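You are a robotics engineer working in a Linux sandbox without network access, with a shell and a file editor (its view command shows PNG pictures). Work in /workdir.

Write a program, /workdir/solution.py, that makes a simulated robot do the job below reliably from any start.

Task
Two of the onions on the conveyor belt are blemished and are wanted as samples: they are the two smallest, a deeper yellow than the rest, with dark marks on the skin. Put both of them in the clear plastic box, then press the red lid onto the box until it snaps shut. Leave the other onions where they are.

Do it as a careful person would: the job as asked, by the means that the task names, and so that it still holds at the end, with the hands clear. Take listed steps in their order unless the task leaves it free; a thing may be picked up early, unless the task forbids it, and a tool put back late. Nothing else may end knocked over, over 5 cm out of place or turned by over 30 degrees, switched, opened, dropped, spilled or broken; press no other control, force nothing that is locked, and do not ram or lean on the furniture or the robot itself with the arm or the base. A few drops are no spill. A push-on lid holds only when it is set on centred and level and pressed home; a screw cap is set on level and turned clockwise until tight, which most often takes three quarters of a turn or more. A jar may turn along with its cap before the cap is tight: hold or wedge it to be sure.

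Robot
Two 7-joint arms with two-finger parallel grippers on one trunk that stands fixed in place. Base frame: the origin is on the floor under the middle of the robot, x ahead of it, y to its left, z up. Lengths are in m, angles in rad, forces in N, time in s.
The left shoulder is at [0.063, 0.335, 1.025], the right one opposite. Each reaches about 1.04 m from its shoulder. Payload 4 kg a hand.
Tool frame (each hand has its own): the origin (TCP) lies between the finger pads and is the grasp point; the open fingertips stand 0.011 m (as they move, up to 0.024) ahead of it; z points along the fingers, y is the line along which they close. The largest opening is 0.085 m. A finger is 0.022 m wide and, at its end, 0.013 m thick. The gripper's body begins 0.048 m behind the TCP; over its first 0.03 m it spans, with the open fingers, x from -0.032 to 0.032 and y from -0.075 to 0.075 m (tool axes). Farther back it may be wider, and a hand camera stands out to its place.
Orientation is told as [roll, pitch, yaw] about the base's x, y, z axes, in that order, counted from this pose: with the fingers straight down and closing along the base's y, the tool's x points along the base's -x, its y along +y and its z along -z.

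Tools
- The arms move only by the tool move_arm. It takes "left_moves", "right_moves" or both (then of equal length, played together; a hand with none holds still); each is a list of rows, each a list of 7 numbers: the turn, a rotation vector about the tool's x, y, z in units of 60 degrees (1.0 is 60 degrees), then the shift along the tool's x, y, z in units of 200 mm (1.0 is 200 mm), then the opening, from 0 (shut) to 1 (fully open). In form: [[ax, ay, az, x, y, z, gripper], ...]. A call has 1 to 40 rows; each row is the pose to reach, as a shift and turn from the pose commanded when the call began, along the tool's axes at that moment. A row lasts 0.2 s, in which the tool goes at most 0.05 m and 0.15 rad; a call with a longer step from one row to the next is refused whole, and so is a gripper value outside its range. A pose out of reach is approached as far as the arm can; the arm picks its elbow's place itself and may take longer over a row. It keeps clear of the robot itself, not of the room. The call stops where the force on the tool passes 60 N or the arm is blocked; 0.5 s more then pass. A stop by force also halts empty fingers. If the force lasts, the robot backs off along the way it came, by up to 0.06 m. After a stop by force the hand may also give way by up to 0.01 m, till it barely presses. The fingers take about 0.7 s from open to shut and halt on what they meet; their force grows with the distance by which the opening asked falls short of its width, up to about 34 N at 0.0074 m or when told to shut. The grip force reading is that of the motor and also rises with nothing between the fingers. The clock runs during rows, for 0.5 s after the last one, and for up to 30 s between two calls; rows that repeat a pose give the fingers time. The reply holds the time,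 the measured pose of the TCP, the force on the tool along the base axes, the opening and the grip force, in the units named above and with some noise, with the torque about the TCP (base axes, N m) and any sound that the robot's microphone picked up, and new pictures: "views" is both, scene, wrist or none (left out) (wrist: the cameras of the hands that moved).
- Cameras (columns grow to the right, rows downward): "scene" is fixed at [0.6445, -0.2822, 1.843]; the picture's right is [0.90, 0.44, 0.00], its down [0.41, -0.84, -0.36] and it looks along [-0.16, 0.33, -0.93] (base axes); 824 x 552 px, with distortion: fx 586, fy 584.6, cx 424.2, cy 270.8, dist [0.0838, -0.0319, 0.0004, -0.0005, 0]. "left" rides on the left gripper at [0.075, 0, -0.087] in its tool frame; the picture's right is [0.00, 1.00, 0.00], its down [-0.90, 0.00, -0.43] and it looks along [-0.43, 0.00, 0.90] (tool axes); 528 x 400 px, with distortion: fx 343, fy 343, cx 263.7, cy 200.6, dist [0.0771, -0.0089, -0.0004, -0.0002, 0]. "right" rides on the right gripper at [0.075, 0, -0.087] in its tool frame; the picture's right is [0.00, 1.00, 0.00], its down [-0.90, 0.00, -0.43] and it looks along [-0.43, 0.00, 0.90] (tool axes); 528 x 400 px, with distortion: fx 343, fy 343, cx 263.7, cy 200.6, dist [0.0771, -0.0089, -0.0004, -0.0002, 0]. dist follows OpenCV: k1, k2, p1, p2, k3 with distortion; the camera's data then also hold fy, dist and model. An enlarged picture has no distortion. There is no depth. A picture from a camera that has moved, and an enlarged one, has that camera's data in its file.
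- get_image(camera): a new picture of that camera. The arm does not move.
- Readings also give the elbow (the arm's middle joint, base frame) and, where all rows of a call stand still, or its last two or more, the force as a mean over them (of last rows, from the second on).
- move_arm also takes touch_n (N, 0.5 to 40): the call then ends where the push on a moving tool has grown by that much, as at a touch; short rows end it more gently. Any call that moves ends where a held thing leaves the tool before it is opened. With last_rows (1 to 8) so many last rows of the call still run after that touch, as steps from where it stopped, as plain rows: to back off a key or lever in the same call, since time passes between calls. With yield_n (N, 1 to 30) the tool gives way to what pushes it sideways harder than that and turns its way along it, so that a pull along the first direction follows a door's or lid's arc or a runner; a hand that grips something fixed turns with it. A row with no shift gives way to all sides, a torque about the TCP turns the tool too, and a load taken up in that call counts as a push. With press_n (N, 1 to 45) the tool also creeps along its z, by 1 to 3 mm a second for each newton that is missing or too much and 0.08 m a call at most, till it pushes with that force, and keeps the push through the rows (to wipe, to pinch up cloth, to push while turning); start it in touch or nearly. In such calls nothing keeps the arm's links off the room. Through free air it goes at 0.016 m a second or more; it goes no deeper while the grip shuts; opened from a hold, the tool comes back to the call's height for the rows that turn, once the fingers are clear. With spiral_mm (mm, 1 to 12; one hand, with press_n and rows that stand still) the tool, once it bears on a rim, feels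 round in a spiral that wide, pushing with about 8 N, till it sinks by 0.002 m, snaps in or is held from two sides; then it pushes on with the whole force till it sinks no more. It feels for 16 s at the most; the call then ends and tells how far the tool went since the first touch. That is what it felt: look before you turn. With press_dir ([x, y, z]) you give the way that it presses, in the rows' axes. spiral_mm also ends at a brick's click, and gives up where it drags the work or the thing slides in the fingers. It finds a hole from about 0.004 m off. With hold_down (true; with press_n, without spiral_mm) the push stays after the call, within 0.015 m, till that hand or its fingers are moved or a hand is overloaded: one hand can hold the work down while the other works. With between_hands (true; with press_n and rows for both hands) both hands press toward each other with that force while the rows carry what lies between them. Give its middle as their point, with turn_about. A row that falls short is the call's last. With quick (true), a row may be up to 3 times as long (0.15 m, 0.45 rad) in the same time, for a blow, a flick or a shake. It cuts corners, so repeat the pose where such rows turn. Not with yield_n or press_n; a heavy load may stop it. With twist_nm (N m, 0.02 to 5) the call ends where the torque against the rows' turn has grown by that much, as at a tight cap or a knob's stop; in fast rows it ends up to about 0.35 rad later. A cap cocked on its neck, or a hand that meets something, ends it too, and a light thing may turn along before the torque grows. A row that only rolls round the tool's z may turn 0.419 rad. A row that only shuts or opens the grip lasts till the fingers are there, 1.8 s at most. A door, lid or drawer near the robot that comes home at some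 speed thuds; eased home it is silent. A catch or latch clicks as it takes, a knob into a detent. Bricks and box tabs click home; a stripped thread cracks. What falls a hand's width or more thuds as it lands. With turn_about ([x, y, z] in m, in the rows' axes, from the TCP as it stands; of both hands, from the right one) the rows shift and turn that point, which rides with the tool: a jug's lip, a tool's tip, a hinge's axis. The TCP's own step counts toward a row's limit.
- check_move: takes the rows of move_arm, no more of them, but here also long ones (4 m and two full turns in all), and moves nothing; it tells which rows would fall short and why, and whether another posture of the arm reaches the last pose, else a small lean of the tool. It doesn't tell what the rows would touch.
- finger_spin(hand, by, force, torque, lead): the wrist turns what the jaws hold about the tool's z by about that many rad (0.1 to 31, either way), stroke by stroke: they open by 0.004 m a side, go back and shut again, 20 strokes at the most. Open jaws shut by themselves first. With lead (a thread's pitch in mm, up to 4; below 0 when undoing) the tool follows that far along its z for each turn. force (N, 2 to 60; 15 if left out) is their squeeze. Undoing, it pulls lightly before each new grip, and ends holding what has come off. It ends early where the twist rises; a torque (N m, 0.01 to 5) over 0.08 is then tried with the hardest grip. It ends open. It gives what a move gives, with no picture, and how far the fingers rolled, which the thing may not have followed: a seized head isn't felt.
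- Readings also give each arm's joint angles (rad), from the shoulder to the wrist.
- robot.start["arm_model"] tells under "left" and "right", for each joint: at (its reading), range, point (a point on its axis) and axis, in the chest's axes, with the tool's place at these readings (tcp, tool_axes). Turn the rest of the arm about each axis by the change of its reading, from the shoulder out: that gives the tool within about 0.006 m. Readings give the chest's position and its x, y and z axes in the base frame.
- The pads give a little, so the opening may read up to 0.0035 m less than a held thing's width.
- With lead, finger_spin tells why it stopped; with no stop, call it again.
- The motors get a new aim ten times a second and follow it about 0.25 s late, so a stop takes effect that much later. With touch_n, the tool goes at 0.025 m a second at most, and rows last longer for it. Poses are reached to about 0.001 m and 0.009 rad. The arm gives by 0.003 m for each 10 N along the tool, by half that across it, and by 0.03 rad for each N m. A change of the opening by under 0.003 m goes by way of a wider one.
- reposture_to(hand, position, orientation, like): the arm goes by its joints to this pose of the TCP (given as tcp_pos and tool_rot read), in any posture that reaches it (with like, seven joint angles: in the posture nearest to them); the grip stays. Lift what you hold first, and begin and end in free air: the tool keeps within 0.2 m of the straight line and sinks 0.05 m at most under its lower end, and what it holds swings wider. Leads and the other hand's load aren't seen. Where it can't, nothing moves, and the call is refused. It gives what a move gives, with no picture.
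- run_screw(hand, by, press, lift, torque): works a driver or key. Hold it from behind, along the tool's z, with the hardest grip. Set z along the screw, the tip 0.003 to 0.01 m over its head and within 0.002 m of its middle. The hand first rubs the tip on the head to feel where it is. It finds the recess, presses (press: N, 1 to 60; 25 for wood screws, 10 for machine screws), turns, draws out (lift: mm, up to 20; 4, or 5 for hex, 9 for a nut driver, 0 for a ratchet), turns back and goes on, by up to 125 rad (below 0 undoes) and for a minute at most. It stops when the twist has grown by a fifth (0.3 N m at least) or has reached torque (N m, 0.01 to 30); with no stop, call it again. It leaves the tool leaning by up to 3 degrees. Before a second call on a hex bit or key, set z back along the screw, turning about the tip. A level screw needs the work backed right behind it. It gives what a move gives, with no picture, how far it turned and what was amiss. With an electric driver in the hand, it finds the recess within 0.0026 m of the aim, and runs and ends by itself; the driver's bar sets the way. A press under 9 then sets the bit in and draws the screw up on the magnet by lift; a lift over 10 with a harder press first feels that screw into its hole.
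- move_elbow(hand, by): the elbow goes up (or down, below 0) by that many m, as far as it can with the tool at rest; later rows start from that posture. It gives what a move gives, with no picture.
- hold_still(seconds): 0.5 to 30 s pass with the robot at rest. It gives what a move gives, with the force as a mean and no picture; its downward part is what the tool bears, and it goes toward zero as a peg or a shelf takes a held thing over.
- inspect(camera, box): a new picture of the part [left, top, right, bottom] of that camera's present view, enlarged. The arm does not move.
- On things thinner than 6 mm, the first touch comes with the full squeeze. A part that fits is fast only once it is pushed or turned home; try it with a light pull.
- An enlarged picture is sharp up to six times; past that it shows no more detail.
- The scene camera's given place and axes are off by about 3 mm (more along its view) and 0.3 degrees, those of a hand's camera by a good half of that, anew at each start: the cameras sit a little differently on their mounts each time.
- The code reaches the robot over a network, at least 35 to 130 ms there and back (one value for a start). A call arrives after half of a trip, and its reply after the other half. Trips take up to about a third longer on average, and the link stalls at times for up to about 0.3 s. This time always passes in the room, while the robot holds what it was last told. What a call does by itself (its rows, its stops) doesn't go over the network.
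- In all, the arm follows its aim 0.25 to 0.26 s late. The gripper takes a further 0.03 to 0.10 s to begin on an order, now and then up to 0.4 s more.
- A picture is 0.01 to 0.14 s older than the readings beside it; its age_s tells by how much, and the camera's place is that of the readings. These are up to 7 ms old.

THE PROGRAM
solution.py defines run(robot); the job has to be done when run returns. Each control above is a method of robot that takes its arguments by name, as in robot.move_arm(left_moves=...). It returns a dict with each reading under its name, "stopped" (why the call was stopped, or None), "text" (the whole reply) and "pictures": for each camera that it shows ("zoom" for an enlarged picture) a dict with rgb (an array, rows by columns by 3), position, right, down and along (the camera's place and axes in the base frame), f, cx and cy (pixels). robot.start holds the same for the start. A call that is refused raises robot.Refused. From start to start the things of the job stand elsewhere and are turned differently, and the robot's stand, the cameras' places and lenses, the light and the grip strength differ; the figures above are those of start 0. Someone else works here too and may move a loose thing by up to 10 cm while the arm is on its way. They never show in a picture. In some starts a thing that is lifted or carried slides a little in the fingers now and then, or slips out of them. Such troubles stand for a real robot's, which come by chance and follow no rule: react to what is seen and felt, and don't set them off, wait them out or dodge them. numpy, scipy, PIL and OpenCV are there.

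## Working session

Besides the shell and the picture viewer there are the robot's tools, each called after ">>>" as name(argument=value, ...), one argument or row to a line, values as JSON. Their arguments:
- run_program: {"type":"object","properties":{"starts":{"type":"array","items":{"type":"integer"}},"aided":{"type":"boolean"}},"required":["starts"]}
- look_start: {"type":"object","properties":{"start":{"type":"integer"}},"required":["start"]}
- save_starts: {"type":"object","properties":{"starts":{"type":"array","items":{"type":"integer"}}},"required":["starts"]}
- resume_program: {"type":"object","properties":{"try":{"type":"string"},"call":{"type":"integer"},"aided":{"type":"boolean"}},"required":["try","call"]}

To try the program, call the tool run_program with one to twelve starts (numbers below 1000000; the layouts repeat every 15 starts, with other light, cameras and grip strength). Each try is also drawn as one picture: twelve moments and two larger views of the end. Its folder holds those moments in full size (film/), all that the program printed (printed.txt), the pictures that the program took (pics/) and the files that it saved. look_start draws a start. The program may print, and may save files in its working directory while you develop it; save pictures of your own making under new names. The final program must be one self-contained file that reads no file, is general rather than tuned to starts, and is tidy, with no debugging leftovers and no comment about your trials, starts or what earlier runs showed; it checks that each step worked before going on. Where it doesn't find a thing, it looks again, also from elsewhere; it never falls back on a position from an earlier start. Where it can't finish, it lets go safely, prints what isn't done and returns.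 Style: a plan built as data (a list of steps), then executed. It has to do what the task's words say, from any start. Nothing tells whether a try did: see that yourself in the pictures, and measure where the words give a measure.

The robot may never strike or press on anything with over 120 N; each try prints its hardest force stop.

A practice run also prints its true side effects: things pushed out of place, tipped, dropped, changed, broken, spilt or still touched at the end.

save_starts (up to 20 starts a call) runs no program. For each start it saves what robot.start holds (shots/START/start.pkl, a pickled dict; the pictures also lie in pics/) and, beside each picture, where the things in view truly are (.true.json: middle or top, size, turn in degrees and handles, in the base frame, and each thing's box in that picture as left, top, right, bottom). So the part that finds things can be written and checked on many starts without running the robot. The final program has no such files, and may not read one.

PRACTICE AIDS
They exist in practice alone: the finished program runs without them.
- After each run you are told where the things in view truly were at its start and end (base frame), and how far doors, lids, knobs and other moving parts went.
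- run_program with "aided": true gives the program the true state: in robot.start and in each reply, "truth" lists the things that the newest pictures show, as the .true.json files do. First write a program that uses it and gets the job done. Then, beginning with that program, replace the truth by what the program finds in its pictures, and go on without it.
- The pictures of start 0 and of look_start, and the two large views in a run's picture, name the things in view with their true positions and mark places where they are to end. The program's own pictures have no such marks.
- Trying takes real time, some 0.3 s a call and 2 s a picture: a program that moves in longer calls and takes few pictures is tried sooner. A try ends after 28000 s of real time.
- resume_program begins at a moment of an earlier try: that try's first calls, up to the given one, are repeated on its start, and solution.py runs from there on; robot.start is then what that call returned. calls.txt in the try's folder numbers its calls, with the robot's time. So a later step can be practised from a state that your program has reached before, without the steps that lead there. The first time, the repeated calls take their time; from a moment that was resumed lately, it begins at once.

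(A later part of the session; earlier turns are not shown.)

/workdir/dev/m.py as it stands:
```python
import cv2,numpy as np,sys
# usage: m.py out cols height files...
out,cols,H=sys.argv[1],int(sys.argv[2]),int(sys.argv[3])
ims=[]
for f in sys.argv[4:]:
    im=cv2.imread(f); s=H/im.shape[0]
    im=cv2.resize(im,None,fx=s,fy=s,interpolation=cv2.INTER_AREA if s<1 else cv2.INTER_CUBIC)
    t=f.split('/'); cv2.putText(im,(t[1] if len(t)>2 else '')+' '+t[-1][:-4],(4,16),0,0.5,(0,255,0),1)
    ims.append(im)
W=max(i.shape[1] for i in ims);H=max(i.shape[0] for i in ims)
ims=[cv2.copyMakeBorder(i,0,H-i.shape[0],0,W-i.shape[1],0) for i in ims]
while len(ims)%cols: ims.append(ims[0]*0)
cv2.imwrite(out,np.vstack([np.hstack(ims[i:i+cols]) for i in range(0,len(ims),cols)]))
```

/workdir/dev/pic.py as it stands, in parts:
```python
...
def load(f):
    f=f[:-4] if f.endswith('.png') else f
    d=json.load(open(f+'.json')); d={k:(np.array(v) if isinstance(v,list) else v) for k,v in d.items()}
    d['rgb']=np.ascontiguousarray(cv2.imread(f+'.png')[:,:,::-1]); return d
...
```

```bash
cd /workdir && cat solution.py && cat runs/013_start0/printed.txt | head -60 && cat shots/0/pics/000_scene.true.json | head -c 3000; python3 -c "
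import pickle
s=pickle.load(open('shots/0/start.pkl','rb'))
for k,v in s.items():
    if k!='pictures': print(k,v)
print({k:(v if k!='rgb' else v.shape) for k,v in s['pictures']['left'].items()})
"
```

```text
import numpy as np, cv2, math, pickle
from scipy.spatial.transform import Rotation as Rot
R0=np.diag([-1.0,1.0,-1.0])
SH={'left':np.array([0.063,0.335,1.025]),'right':np.array([0.063,-0.335,1.025])}
D=math.radians
def rot_of(rpy): return Rot.from_euler('xyz',rpy).as_matrix()@R0
def rpy_of(R): return Rot.from_matrix(R@R0).as_euler('xyz').tolist()
def wrap(a): return (a+math.pi)%(2*math.pi)-math.pi
def ori(yaw,sw=(0,0,0)): return Rot.from_rotvec(sw).as_matrix()@Rot.from_euler('z',yaw).as_matrix()@R0
def split(h,p,R):
    z=R[:,2]; ax=np.cross([0,0,-1],z); n=np.linalg.norm(ax)
    sw=ax/n*math.atan2(n,-z[2]) if n>1e-9 else np.zeros(3)
    M=Rot.from_rotvec(-sw).as_matrix()@R@R0
    yaw=math.atan2(M[1,0],M[0,0])
    w=p-0.31*z-SH[h]; mid=math.atan2(w[1],w[0])+math.pi
    return mid+wrap(yaw-mid),sw
class A:
    def __init__(s,robot):
        s.r=robot; s.last=robot.start; s.sync(); s.pics=[]
    def sync(s):
        s.pose={h:(np.array(s.last[h+'_tcp_pos']),rot_of(s.last[h+'_tool_rot'])) for h in('left','right')}
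    def go(s,h,p,R,g,step=0.045,hold=0,**kw):
        p=np.array(p,float);p0,Ra=s.pose[h]
        y0,s0=split(h,p0,Ra);y1,s1=split(h,p,R)
        n=max(1,math.ceil(np.linalg.norm(p-p0)/step),math.ceil(math.hypot(y1-y0,np.linalg.norm(s1-s0))/0.13))
        rows=[]
        for k in range(1,n+1):
            t=k/n
            Rk=ori(y0+(y1-y0)*t,s0+(s1-s0)*t)
            rows.append([*map(float,Rot.from_matrix(Ra.T@Rk).as_rotvec()/(math.pi/3)),*map(float,Ra.T@(p-p0)*t/0.2),float(g)])
        kw[h+'_moves']=rows+[rows[-1]]*hold
        s.pose[h]=(p,R)
        s.last=s.r.move_arm(**kw)
        ex=[l for l in s.last['text'].split('\n') if not l.startswith(('left_','right_','chest','time','stopped in','left joints','right joints'))]
        if ex: print('  EXTRA',ex)
        if s.last['stopped']:
            print('STOP',s.last['stopped'][:90]); s.sync()
        return s.last
    def show(s,h,tag=''):
        r=s.last
        print(tag,r['time_s'],r[h+'_tcp_pos'],r[h+'_tool_rot'],'F',r[h+'_ft_force'],'T',r[h+'_torque'],r[h+'_opening'],r[h+'_finger_force'])
    def truth(s,*names):
        T=s.r.get_image(camera='scene')['truth']
        for t in T:
            if t['name'] in names: print('   ',t['name'],t['centre'],t['yaw'],t['tilt'],t['foot_top_z'])
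        return T
def lookpose(pos,target,up):
    pos=np.array(pos,float);a=np.array(target)-pos;a/=np.linalg.norm(a)
    d=-np.array(up,float);d-=a*(a@d);d/=np.linalg.norm(d)
    r=np.cross(d,a)
    C=np.array([[0,1,0],[-0.9032,0,-0.4292],[-0.4292,0,0.9032]]).T
    R=Rot.from_matrix(np.array([r,d,a]).T@C.T).as_matrix()
    return pos-R@np.array([0.075,0,-0.087]),R
def run(robot):
    a=A(robot)
    full=[0,0,528,400]
    # right holds the lid by its near end
    R=ori(D(270))
    a.go('right',[0.492,-0.228,1.03],R,0,step=0.03)
    a.go('right',[0.45,-0.15,1.2],ori(D(270)),0,step=0.03); a.show('right')
    a.go('left',[0.45,0.3,1.2],ori(D(130)),1)
    p,Q=lookpose([0.50,0.17,1.172],[0.53,-0.15,1.172],[0,0,1]); a.go('left',p,Q,1,views='both'); a.show('left')
    robot.inspect(camera='left',box=[110,100,420,260])
    p,Q=lookpose([0.50,0.17,1.27],[0.45,-0.15,1.27],[0,0,1]); a.go('left',p,Q,1,views='wrist'); a.show('left')
    a.go('right',[0.45,-0.15,1.2],ori(D(270),(D(35),0,0)),0,step=0.03); a.show('right')
    p,Q=lookpose([0.52,0.14,1.15],[0.55,-0.15,1.175],[0,0,1]); a.go('left',p,Q,1,views='wrist'); a.show('left')
    robot.inspect(camera='left',box=[110,80,420,300])
    a.go('right',[0.45,-0.15,1.2],ori(D(270)),0,step=0.03)
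    a.go('left',p+[0,0.12,0.05],Q,1)
    a.go('right',[0.492,-0.228,1.03],R,0,step=0.03)
    a.go('right',[0.492,-0.228,0.898],R,0,step=0.02)
    a.go('right',[0.492,-0.228,0.898],R,0.5,hold=4)
    a.go('right',[0.48,-0.15,1.2],R,1)
    p,Q=lookpose([0.48,0.17,1.27],[0.48,-0.15,1.27],[0,0,1]); a.go('left',p,Q,1,views='wrist'); a.show('left');a.show('right')
    a.go('right',[0.48,-0.15,1.2],R,0.78,hold=4); robot.get_image(camera='left')
    a.go('right',[0.48,-0.15,1.2],ori(D(180)),0.78,hold=4); robot.get_image(camera='left')
    a.go('right',[0.35,-0.45,1.2],ori(D(180)),1)
    p,Q=lookpose([0.40,0.28,1.06],[0.547,0.072,0.90],[0,0,1]); a.go('left',p,Q,1,views='wrist'); a.show('left')
 23.7 [0.4487, -0.1504, 1.2002] [0.002, 0.002, -1.567] F [0.1, 0.7, -1.4] T [-0.02, 0.05, -0.03] 0.012 34.2
 30.7 [0.5094, 0.0601, 1.1417] [3.141, 1.127, -1.48] F [0.7, 0.0, -0.2] T [-0.02, -0.01, 0.0] 0.0849 0.0
 33.2 [0.483, 0.0609, 1.2403] [3.135, 1.127, -1.733] F [-0.3, -0.1, 0.5] T [-0.03, 0.0, 0.04] 0.0849 0.1
 34.8 [0.4493, -0.151, 1.2003] [0.007, 0.609, -1.566] F [0.6, 0.3, -1.3] T [0.0, 0.02, -0.02] 0.012 33.7
 37.2 [0.5312, 0.0276, 1.1295] [3.137, 1.044, -1.475] F [0.4, -0.4, 0.2] T [-0.02, 0.01, -0.01] 0.0849 0.0
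 50.7 [0.4792, 0.06, 1.2398] [-3.134, 1.124, -1.567] F [-0.5, 0.3, 0.0] T [-0.02, 0.01, -0.02] 0.0849 0.0
 50.7 [0.4799, -0.152, 1.2006] [0.0, 0.002, -1.574] F [0.5, -0.6, -0.1] T [0.0, -0.03, 0.01] 0.0852 0.0
 65.5 [0.4442, 0.2175, 0.9744] [-0.017, 1.454, 2.171] F [-1.0, -0.8, 0.5] T [0.01, 0.03, 0.05] 0.0849 0.1
{"time_s": 0.0, "things": [{"name": "blemished onion", "centre": [0.728, 0.219, 0.882], "size": [0.065, 0.064, 0.065], "yaw": 29.0, "tilt": 0, "foot_top_z": [0.85, 0.915], "box": [571, 229, 610, 265]}, {"name": "sample box", "centre": [0.547, 0.072, 0.899], "size": [0.202, 0.132, 0.098], "yaw": -144.0, "tilt": 0, "foot_top_z": [0.85, 0.948], "box": [401, 217, 531, 317]}, {"name": "blemished onion", "centre": [0.757, -0.181, 0.882], "size": [0.067, 0.065, 0.064], "yaw": -65.0, "tilt": 0, "foot_top_z": [0.85, 0.914], "box": [497, 445, 540, 491]}, {"name": "lid", "centre": [0.59, -0.228, 0.868], "size": [0.21, 0.14, 0.017], "yaw": 0.0, "tilt": 0, "foot_top_z": [0.86, 0.877], "box": [335, 383, 481, 515]}]}stopped None
text time_s: 0.0
left_tcp_pos: [0.327, 0.1858, 1.2077]
left_tool_rot: [0.0, 0.0, 0.0]
left_ft_force: [-0.9, 0.0, 0.1]
left_torque: [0.03, -0.03, 0.0]
left_opening: 0.0849
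left_finger_force: 0.1
left_joint angles: [0.529, -0.007, 0.038, 1.347, 0.0, 1.801, 2.651]
left_elbow: [0.0585, 0.3336, 1.4453]
right_tcp_pos: [0.3532, -0.1297, 1.1961]
right_tool_rot: [0.0, 0.0, 0.0]
right_ft_force: [0.5, -0.2, -0.7]
right_torque: [0.0, 0.02, 0.0]
right_opening: 0.085
right_finger_force: 0.1
right_joint angles: [0.574, 0.113, -0.024, 1.258, 0.003, 1.772, 2.543]
right_elbow: [0.1028, -0.3085, 1.4442]
chest position: [-0.0001, 0.0, 1.0248]
chest axes: [[1.0, 0.0, 0.0], [0.0, 1.0, 0.0], [0.0, 0.0, 1.0]]
time_s 0.0
left_tcp_pos [0.327, 0.1858, 1.2077]
left_tool_rot [0.0, 0.0, 0.0]
left_ft_force [-0.9, 0.0, 0.1]
left_torque [0.03, -0.03, 0.0]
left_opening 0.0849
left_finger_force 0.1
left_joint angles [0.529, -0.007, 0.038, 1.347, 0.0, 1.801, 2.651]
left_elbow [0.0585, 0.3336, 1.4453]
right_tcp_pos [0.3532, -0.1297, 1.1961]
right_tool_rot [0.0, 0.0, 0.0]
right_ft_force [0.5, -0.2, -0.7]
right_torque [0.0, 0.02, 0.0]
right_opening 0.085
right_finger_force 0.1
right_joint angles [0.574, 0.113, -0.024, 1.258, 0.003, 1.772, 2.543]
right_elbow [0.1028, -0.3085, 1.4442]
chest position [-0.0001, 0.0, 1.0248]
chest axes [[1.0, 0.0, 0.0], [0.0, 1.0, 0.0], [0.0, 0.0, 1.0]]
arm_model {'left': {'at': [0.52936, -0.00716, 0.03857, 1.34739, 0.00017, 1.80153, 2.65081], 'range': [[-3.05433, 3.05433], [-2.19911, 2.19911], [-3.05433, 3.05433], [0.03491, 2.53073], [-3.05433, 3.05433], [-2.04204, 2.04204], [-3.05433, 3.05433]], 'point': [[0.06, 0.33, -0.1284], [0.0627, 0.3346, 0.0], [0.0646, 0.3409, 0.2104], [0.0603, 0.336, 0.4208], [0.2363, 0.2348, 0.4684], [0.3272, 0.186, 0.4926], [0.3271, 0.1859, 0.3252]], 'axis': [[0.0, 0.0, -1.0], [0.505, 0.8631, 0.0], [-0.0062, 0.0036, 1.0], [0.4713, 0.882, -0.0003], [0.8586, -0.4588, 0.2286], [0.4713, 0.882, 0.0], [-0.0001, 0.0, -1.0]], 'slides':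 [False, False, False, False, False, False, False], 'tcp': [0.3271, 0.1859, 0.1831], 'tool_axes': [[-1.0, 0.0, 0.0001], [0.0, 1.0, 0.0], [-0.0001, 0.0, -1.0]]}, 'right': {'at': [0.57456, 0.11257, -0.02531, 1.25786, 0.00279, 1.77116, 2.5426], 'range': [[-3.05433, 3.05433], [-2.19911, 2.19911], [-3.05433, 3.05433], [0.03491, 2.53073], [-3.05433, 3.05433], [-2.04204, 2.04204], [-3.05433, 3.05433]], 'point': [[0.06, -0.33, -0.1284], [0.0629, -0.3345, 0.0], [0.0862, -0.327, 0.209], [0.1025, -0.3089, 0.4181], [0.2676, -0.1885, 0.4596], [0.3532, -0.1298, 0.4807], [0.3531, -0.1296, 0.3132]], 'axis': [[0.0, 0.0, 1.0], [-0.5434, 0.8394, 0.0], [-0.0944, -0.0611, -0.9937], [-0.5643, 0.8256, 0.0028], [-0.8094, -0.5526, -0.199], [-0.5639, 0.8259, 0.0001], [0.0, -0.0001, 1.0]], 'slides': [False, False, False, False, False, False, False], 'tcp': [0.3531, -0.1296, 0.1712], 'tool_axes': [[-1.0, -0.0001, 0.0], [-0.0001, 1.0, 0.0001], [0.0, 0.0001, -1.0]]}}
{'position': array([0.2521, 0.1866, 1.2956]), 'right': array([6.e-04, 1.e+00, 1.e-03]), 'down': array([ 9.032e-01, -9.000e-04,  4.291e-01]), 'along': array([ 4.291e-01,  6.000e-04, -9.032e-01]), 'f': 343.0, 'cx': 263.7, 'cy': 200.6, 'fy': 343.0, 'dist': array([ 0.0771, -0.0089, -0.0004, -0.0002,  0.    ]), 'model': 'radial', 'age_s': 0.048, 'rgb': (400, 528, 3)}
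```

View /workdir/start0/pics/000_scene.png

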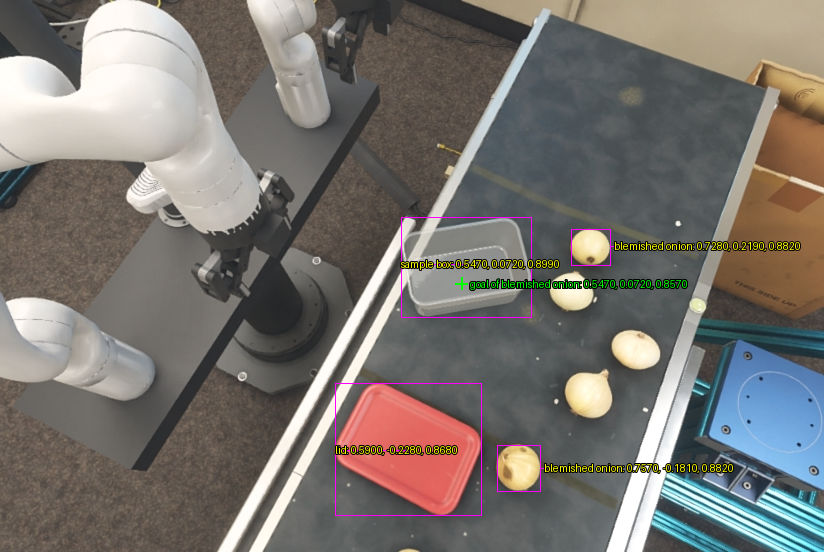

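```bash
cd /workdir && cat > dev/lay.py <<'E'
import json,pickle,numpy as np
def truth(i):
    T={}
    for j in range(i%15,80,15):
        for c in ['scene','left','right']:
            for t in json.load(open(f'shots/{j}/pics/000_{c}.true.json'))['things']: T[(t['name'],tuple(t['centre']))]=t
    return list(T.values())
if __name__=='__main__':
  for i in range(15):
    T=truth(i)
    print(i,' | '.join('%s %s %s'%(t['name'][:4],t['centre'][:2],t['yaw'] if t['name']=='sample box' else (t['size'] if 'on' in t['name'] else '')) for t in sorted(T,key=lambda t:t['name'])))
E
python3 dev/lay.py; cat runs/009_start0/printed.txt | head -60; sed -n 1,12p runs/009_start0/calls.txt | cut -c1-300
```

```text
0 blem [0.728, 0.219] [0.065, 0.064, 0.065] | blem [0.757, -0.181] [0.067, 0.065, 0.064] | lid [0.59, -0.228]  | onio [0.674, -0.388] [0.075, 0.072, 0.067] | onio [0.728, 0.123] [0.073, 0.066, 0.071] | samp [0.547, 0.072] -144.0
1 blem [0.778, 0.262] [0.065, 0.064, 0.065] | blem [0.9, 0.072] [0.067, 0.065, 0.064] | lid [0.64, 0.015]  | onio [0.724, -0.145] [0.075, 0.072, 0.067] | onio [0.778, 0.365] [0.073, 0.066, 0.071] | samp [0.61, 0.39] -162.0
2 blem [0.77, 0.13] [0.065, 0.064, 0.065] | blem [0.878, -0.027] [0.067, 0.065, 0.064] | lid [0.64, -0.038]  | onio [0.724, -0.198] [0.075, 0.072, 0.067] | onio [0.866, -0.212] [0.071, 0.073, 0.072] | samp [0.622, 0.308] -68.0
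3 blem [0.879, -0.028] [0.065, 0.064, 0.065] | blem [0.917, -0.137] [0.067, 0.065, 0.064] | lid [0.64, -0.114]  | onio [0.724, -0.274] [0.075, 0.072, 0.067] | onio [0.778, 0.236] [0.073, 0.066, 0.071] | samp [0.6, 0.09] 143.0
4 blem [0.78, 0.367] [0.065, 0.064, 0.065] | blem [0.818, -0.212] [0.067, 0.065, 0.064] | lid [0.64, -0.169]  | onio [0.724, -0.329] [0.075, 0.072, 0.067] | samp [0.689, 0.029] -172.0
5 blem [0.862, 0.292] [0.065, 0.064, 0.065] | blem [0.887, -0.142] [0.067, 0.065, 0.064] | lid [0.64, -0.221]  | samp [0.615, 0.128] 92.0
6 blem [0.606, 0.127] [0.065, 0.064, 0.065] | blem [0.776, -0.33] [0.067, 0.065, 0.064] | lid [0.59, -0.279]  | onio [0.674, -0.439] [0.075, 0.072, 0.067] | samp [0.596, -0.096] 166.0
7 blem [0.681, 0.31] [0.065, 0.064, 0.065] | blem [0.817, -0.041] [0.067, 0.065, 0.064] | lid [0.59, -0.138]  | onio [0.728, 0.212] [0.073, 0.066, 0.071] | samp [0.549, 0.131] -117.0
8 blem [0.8, 0.225] [0.065, 0.064, 0.065] | blem [0.858, -0.277] [0.067, 0.065, 0.064] | lid [0.64, -0.307]  | samp [0.598, 0.063] 95.0
9 blem [0.928, 0.24] [0.065, 0.064, 0.065] | blem [0.818, -0.204] [0.067, 0.065, 0.064] | lid [0.64, -0.171]  | samp [0.574, 0.209] -84.0
10 blem [0.876, 0.399] [0.065, 0.064, 0.065] | blem [0.808, 0.065] [0.067, 0.065, 0.064] | lid [0.64, 0.013]  | onio [0.724, -0.147] [0.075, 0.072, 0.067] | onio [0.778, 0.364] [0.073, 0.066, 0.071] | samp [0.594, 0.264] 127.0
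11 blem [0.823, 0.168] [0.065, 0.064, 0.065] | blem [0.948, 0.019] [0.067, 0.065, 0.064] | lid [0.69, -0.063]  | samp [0.658, 0.283] 68.0
12 blem [0.848, 0.28] [0.065, 0.064, 0.065] | blem [0.755, -0.13] [0.067, 0.065, 0.064] | lid [0.59, -0.199]  | onio [0.674, -0.359] [0.075, 0.072, 0.067] | samp [0.54, 0.038] 77.0
13 blem [0.811, 0.122] [0.065, 0.064, 0.065] | blem [0.889, -0.053] [0.067, 0.065, 0.064] | lid [0.64, 0.005]  | onio [0.724, -0.156] [0.075, 0.072, 0.067] | onio [0.778, 0.355] [0.073, 0.066, 0.071] | samp [0.618, 0.381] 94.0
14 blem [0.796, 0.399] [0.065, 0.064, 0.065] | blem [0.924, -0.074] [0.067, 0.065, 0.064] | lid [0.64, -0.049]  | samp [0.576, 0.206] 101.0
    sample box [0.547, 0.072, 0.899] -144.0 0 [0.85, 0.948]
    lid [0.547, 0.072, 0.948] 36.0 0 [0.939, 0.956]
pushed 41.8 [0.48, 0.0231, 0.9773] [0.003, -0.002, -0.941] F [1.3, 1.9, -0.3] T [0.02, 0.02, 0.02] 0.0001 27.0
    sample box [0.546, 0.072, 0.899] -144.0 0 [0.85, 0.948]
    lid [0.546, 0.071, 0.948] 36.0 0 [0.939, 0.957]
pushed 47.5 [0.5751, 0.0318, 0.977] [0.002, 0.0, -0.939] F [-0.6, 0.6, -0.3] T [0.05, -0.01, -0.01] 0.0001 27.7
    sample box [0.547, 0.07, 0.899] -144.0 0 [0.85, 0.948]
    lid [0.548, 0.07, 0.948] 36.0 0 [0.939, 0.957]
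STOP stopped in row 7 (right hand): the force on the tool changed by as much as was asked; the 
touch 51.2 [0.5464, 0.0712, 0.9759] [0.001, -0.002, -0.941] F [0.0, 0.2, 0.2] T [0.01, -0.01, 0.01] 0.0001 23.9
    sample box [0.547, 0.07, 0.899] -144.0 0 [0.85, 0.948]
    lid [0.548, 0.07, 0.948] 36.0 0 [0.939, 0.956]
press10 53.7 [0.5469, 0.0718, 0.9756] [0.002, 0.0, -0.949] F [-1.0, -1.0, 10.5] T [-0.05, 0.02, 0.0] 0.0001 23.9
    lid [0.548, 0.071, 0.947] 36.0 0 [0.939, 0.956]
  EXTRA ['heard: snap']
press13 56.2 [0.5469, 0.0718, 0.9745] [0.004, 0.0, -0.949] F [-1.9, -1.9, 12.8] T [-0.04, 0.0, 0.03] 0.0001 24.4
    lid [0.548, 0.071, 0.946] 36.0 0 [0.938, 0.955]
press16 58.8 [0.547, 0.0719, 0.9744] [0.003, 0.0, -0.948] F [-3.4, -3.9, 15.0] T [-0.06, 0.08, -0.02] 0.0001 24.1
    lid [0.548, 0.071, 0.946] 36.0 0 [0.938, 0.955]
press20 61.3 [0.5471, 0.072, 0.9743] [0.007, 0.0, -0.948] F [-4.1, -3.7, 20.3] T [-0.09, 0.08, 0.03] 0.0001 23.7
    lid [0.548, 0.071, 0.946] 36.0 0 [0.938, 0.955]
press30 63.9 [0.5472, 0.0721, 0.9742] [0.016, 0.0, -0.947] F [-4.7, -5.1, 29.8] T [-0.13, 0.13, 0.04] 0.0001 24.5
    lid [0.548, 0.071, 0.946] 36.0 0 [0.938, 0.955]
press45 66.4 [0.5473, 0.0722, 0.9741] [0.026, 0.002, -0.948] F [-7.9, -8.3, 45.1] T [-0.21, 0.17, 0.0] 0.0001 24.2
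    lid [0.548, 0.071, 0.946] 36.0 0 [0.938, 0.955]
 67.9 [0.547, 0.0711, 0.9784] [-0.002, 0.003, -0.948] F [0.2, -0.8, -1.0] T [-0.01, 0.02, 0.0] 0.0001 27.2
    sample box [0.548, 0.071, 0.899] -144.0 0 [0.85, 0.948]
    lid [0.548, 0.071, 0.946] 36.0 0 [0.938, 0.955]
1 4.2 s move_arm
2 9.8 s move_arm
3 13.0 s move_arm
4 16.6 s move_arm
5 18.2 s move_arm
6 18.4 s get_image
7 20.4 s move_arm
8 20.5 s get_image
9 22.7 s move_arm
10 22.8 s get_image
11 26.7 s move_arm
12 26.8 s get_image
```

```bash
cd /workdir && ls runs/*/pics | head -120; cat dev/top.py
```

```text
runs/002_start0/pics:
000_left.json
000_left.png
000_right.json
000_right.png
000_scene.json
000_scene.png
001_zoom.json
001_zoom.png
002_zoom.json
002_zoom.png
003_right.json
003_right.png
005_right.json
005_right.png
005_scene.json
005_scene.png
006_zoom.json
006_zoom.png
008_left.json
008_left.png
008_scene.json
008_scene.png

runs/003_start0/pics:
000_left.json
000_left.png
000_right.json
000_right.png
000_scene.json
000_scene.png
069_scene.json
069_scene.png

runs/004_start0/pics:
000_left.json
000_left.png
000_right.json
000_right.png
000_scene.json
000_scene.png
004_right.json
004_right.png
007_right.json
007_right.png
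008_scene.json
008_scene.png
009_right.json
009_right.png
010_scene.json
010_scene.png
011_right.json
011_right.png
012_scene.json
012_scene.png
013_right.json
013_right.png
013_scene.json
013_scene.png
014_scene.json
014_scene.png
015_right.json
015_right.png
017_scene.json
017_scene.png
018_zoom.json
018_zoom.png
020_right.json
020_right.png
021_scene.json
021_scene.png
022_zoom.json
022_zoom.png
027_scene.json
027_scene.png
029_scene.json
029_scene.png
031_scene.json
031_scene.png
033_scene.json
033_scene.png
034_right.json
034_right.png
034_scene.json
034_scene.png
035_scene.json
035_scene.png
036_zoom.json
036_zoom.png

runs/005_start0/pics:
040_zoom.json
040_zoom.png
045_scene.json
045_scene.png
047_scene.json
047_scene.png
049_scene.json
049_scene.png
051_scene.json
051_scene.png
053_scene.json
053_scene.png
058_scene.json
058_scene.png
060_scene.json
060_scene.png
062_scene.json
062_scene.png
064_scene.json
064_scene.png
066_scene.json
066_scene.png
072_right.json
072_right.png
073_scene.json
073_scene.png

runs/006_start0/pics:
016_scene.json
import pickle,cv2,numpy as np,sys
def project(p,P):
    Q=(P-p['position'])@np.array([p['right'],p['down'],p['along']]).T
    x=Q[...,0]/Q[...,2];y=Q[...,1]/Q[...,2]
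    k1,k2,p1,p2,k3=p.get('dist',np.zeros(5)); r=x*x+y*y; g=1+r*(k1+r*k2)
    return np.stack([p['f']*(x*g+2*p1*x*y+p2*(r+2*x*x))+p['cx'],p.get('fy',p['f'])*(y*g+p1*(r+2*y*y)+2*p2*x*y)+p['cy']],-1)
ims=[]
for i in range(20,68):
    p=pickle.load(open(f'shots/{i}/start.pkl','rb'))['pictures']['scene']
    Y,X=np.meshgrid(np.arange(0.6,-0.6,-0.004),np.arange(1.1,0.4,-0.004))
    uv=project(p,np.stack([X,Y,X*0+0.88],-1)).astype(np.float32)
    im=cv2.remap(np.ascontiguousarray(p['rgb'][:,:,::-1]),uv[...,0],uv[...,1],cv2.INTER_LINEAR)
    cv2.putText(im,str(i),(2,14),0,0.5,(0,255,0),1); ims.append(im)
cv2.imwrite('dev/a.png',np.vstack([np.hstack(ims[i:i+6]) for i in range(0,48,6)]))
```

```bash
cd /workdir && python3 dev/m.py dev/a.png 3 400 runs/004_start0/pics/{004,007,009,011,013,015,020,034}_right.png runs/005_start0/pics/072_right.png; cat runs/004_start0/printed.txt | cut -c1-220 | head -70
```

```text
 13.0 [0.4917, -0.2284, 0.9195] [-0.002, -0.003, -1.573] F [-0.2, 0.6, -0.7] T [-0.01, -0.02, -0.03] 0.0377 0.1 {}
STOP stopped in row 15 (right hand): the force on the tool changed by as much as was asked; the
touch 16.6 [0.492, -0.2279, 0.8959] [0.0, -0.004, -1.574] F [0.4, 0.1, 0.5] T [0.03, 0.0, 0.02] 0.0377 0.0 {}
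shut 18.2 [0.4924, -0.2277, 0.8973] [0.002, 0.003, -1.569] F [-0.3, -0.1, 2.6] T [-0.09, -0.08, -0.02] 0.0119 33.3 {}
    {'name': 'lid', 'centre': [0.591, -0.228, 0.868], 'size': [0.21, 0.14, 0.017], 'yaw': 0.0, 'tilt': 0, 'foot_top_z': [0.86, 0.877]}
lift 20.4 [0.4922, -0.2288, 0.9259] [-0.004, 0.005, -1.569] F [0.3, 0.0, -0.6] T [-0.02, 0.06, -0.04] 0.0119 33.6 {}
    {'name': 'lid', 'centre': [0.591, -0.229, 0.897], 'size': [0.21, 0.14, 0.017], 'yaw': 0.0, 'tilt': 0, 'foot_top_z': [0.888, 0.906]}
lift 22.7 [0.4914, -0.229, 1.0199] [-0.004, 0.005, -1.569] F [0.4, -0.4, -0.3] T [-0.02, 0.06, -0.01] 0.0119 33.7 {}
    {'name': 'lid', 'centre': [0.59, -0.229, 0.991], 'size': [0.21, 0.14, 0.017], 'yaw': 0.0, 'tilt': 0, 'foot_top_z': [0.982, 1.0]}
over 26.7 [0.4666, 0.0137, 1.0215] [0.0, 0.004, -0.939] F [-0.7, 0.1, -0.9] T [-0.02, 0.05, -0.03] 0.0119 33.4 {}
    {'name': 'sample box', 'centre': [0.547, 0.072, 0.899], 'size': [0.202, 0.132, 0.098], 'yaw': -144.0, 'tilt': 0, 'foot_top_z': [0.85, 0.948]}
    {'name': 'lid', 'centre': [0.547, 0.072, 0.993], 'size': [0.21, 0.14, 0.017], 'yaw': 36.0, 'tilt': 0, 'foot_top_z': [0.984, 1.001]}
STOP stopped in row 25 (right hand): the force on the tool changed by as much as was asked; the
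down 32.6 [0.4666, 0.0142, 0.9764] [0.002, 0.004, -0.939] F [0.2, 0.3, 1.4] T [-0.05, 0.04, 0.02] 0.0119 33.7 {}
time_s: 32.6
left_tcp_pos: [0.3205, 0.5508, 1.2003]
left_tool_rot: [0.003, 0.002, 2.096]
left_ft_force: [0.9, 0.2, -0.4]
left_torque: [0.02, 0.02, -0.01]
left_opening: 0.0849
left_finger_force: 0.0
left_joint angles: [-0.134, 0.08, 0.653, 1.295, -0.051, 1.787, 1.82]
left_elbow: [0.0958, 0.3447, 1.4451]
right_tcp_pos: [0.4666, 0.0142, 0.9764]
right_tool_rot: [0.002, 0.004, -0.939]
right_ft_force: [0.2, 0.3, 1.4]
right_torque: [-0.05, 0.04, 0.02]
right_opening: 0.0119
right_finger_force: 33.7
right_joint angles: [0.632, 0.586, -0.119, 1.278, 0.066, 1.278, 1.454]
right_elbow: [0.2512, -0.1978, 1.3749]
right joints allow a turn about the tool's z of: [5.236, -2.269]
chest position: [-0.0001, 0.0, 1.0248]
chest axes: [[1.0, 0.0, 0.0], [0.0, 1.0, 0.0], [0.0, 0.0, 1.0]]
stopped in row 25 (right hand): the force on the tool changed by as much as was asked; the commanded pose now lies on the row's line, as far along as the tool got
    {'name': 'sample box', 'centre': [0.547, 0.072, 0.899], 'size': [0.202, 0.132, 0.098], 'yaw': -144.0, 'tilt': 0, 'foot_top_z': [0.85, 0.948]}
    {'name': 'lid', 'centre': [0.547, 0.072, 0.948], 'size': [0.21, 0.14, 0.017], 'yaw': 36.0, 'tilt': 0, 'foot_top_z': [0.939, 0.956]}
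open 34.5 [0.4665, 0.0143, 0.9765] [0.002, 0.004, -0.939] F [0.3, 0.0, -0.8] T [0.0, -0.01, -0.02] 0.0339 0.0 {}
    {'name': 'sample box', 'centre': [0.547, 0.072, 0.899], 'size': [0.202, 0.132, 0.098], 'yaw': -144.0, 'tilt': 0, 'foot_top_z': [0.85, 0.948]}
    {'name': 'lid', 'centre': [0.547, 0.072, 0.948], 'size': [0.21, 0.14, 0.017], 'yaw': 36.0, 'tilt': 0, 'foot_top_z': [0.939, 0.956]}
STOP stopped in row 20 (right hand): the force on the tool changed by as much as was asked; the
touch 42.2 [0.5476, 0.0716, 0.976] [0.002, 0.002, -0.939] F [-0.2, -0.7, 0.8] T [-0.02, 0.0, -0.02] 0.0001 24.2 {}
press10 44.6 [0.5475, 0.0718, 0.9758] [0.007, -0.005, -0.95] F [-2.4, -2.5, 9.6] T [0.0, 0.06, 0.04] 0.0001 23.8 {}
['time_s: 44.6']
    {'name': 'sample box', 'centre': [0.547, 0.072, 0.899], 'size': [0.202, 0.132, 0.098], 'yaw': -144.0, 'tilt': 0, 'foot_top_z': [0.85, 0.948]}
    {'name': 'lid', 'centre': [0.547, 0.072, 0.948], 'size': [0.21, 0.14, 0.017], 'yaw': 36.0, 'tilt': 0, 'foot_top_z': [0.939, 0.956]}
press20 47.2 [0.5478, 0.0719, 0.9756] [0.003, 0.0, -0.941] F [-1.2, -3.0, 20.3] T [-0.08, 0.03, 0.0] 0.0001 23.9 {}
['time_s: 47.2']
    {'name': 'sample box', 'centre': [0.547, 0.072, 0.899], 'size': [0.202, 0.132, 0.098], 'yaw': -144.0, 'tilt': 0, 'foot_top_z': [0.85, 0.948]}
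    {'name': 'lid', 'centre': [0.547, 0.072, 0.948], 'size': [0.21, 0.14, 0.017], 'yaw': 36.0, 'tilt': 0, 'foot_top_z': [0.939, 0.956]}
press30 49.7 [0.5479, 0.072, 0.9755] [0.009, 0.001, -0.941] F [-4.1, -4.0, 29.5] T [-0.13, 0.08, 0.06] 0.0001 24.2 {}
['time_s: 49.7']
    {'name': 'sample box', 'centre': [0.547, 0.072, 0.899], 'size': [0.202, 0.132, 0.098], 'yaw': -144.0, 'tilt': 0, 'foot_top_z': [0.85, 0.948]}
    {'name': 'lid', 'centre': [0.548, 0.073, 0.948], 'size': [0.21, 0.14, 0.017], 'yaw': 36.0, 'tilt': 0, 'foot_top_z': [0.939, 0.956]}
press45 52.2 [0.5478, 0.0724, 0.9752] [0.01, -0.002, -0.941] F [-7.6, -7.8, 44.2] T [-0.14, 0.2, 0.05] 0.0001 23.8 {}
['time_s: 52.2']
    {'name': 'sample box', 'centre': [0.548, 0.073, 0.899], 'size': [0.202, 0.132, 0.098], 'yaw': -144.0, 'tilt': 0, 'foot_top_z': [0.85, 0.948]}
    {'name': 'lid', 'centre': [0.548, 0.073, 0.947], 'size': [0.21, 0.14, 0.017], 'yaw': 36.0, 'tilt': 0, 'foot_top_z': [0.939, 0.956]}
    {'name': 'sample box', 'centre': [0.548, 0.073, 0.899], 'size': [0.202, 0.132, 0.098], 'yaw': -144.0, 'tilt': 0, 'foot_top_z': [0.85, 0.948]}
    {'name': 'lid', 'centre': [0.548, 0.073, 0.948], 'size': [0.21, 0.14, 0.017], 'yaw': 36.0, 'tilt': 0, 'foot_top_z': [0.939, 0.956]}
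```

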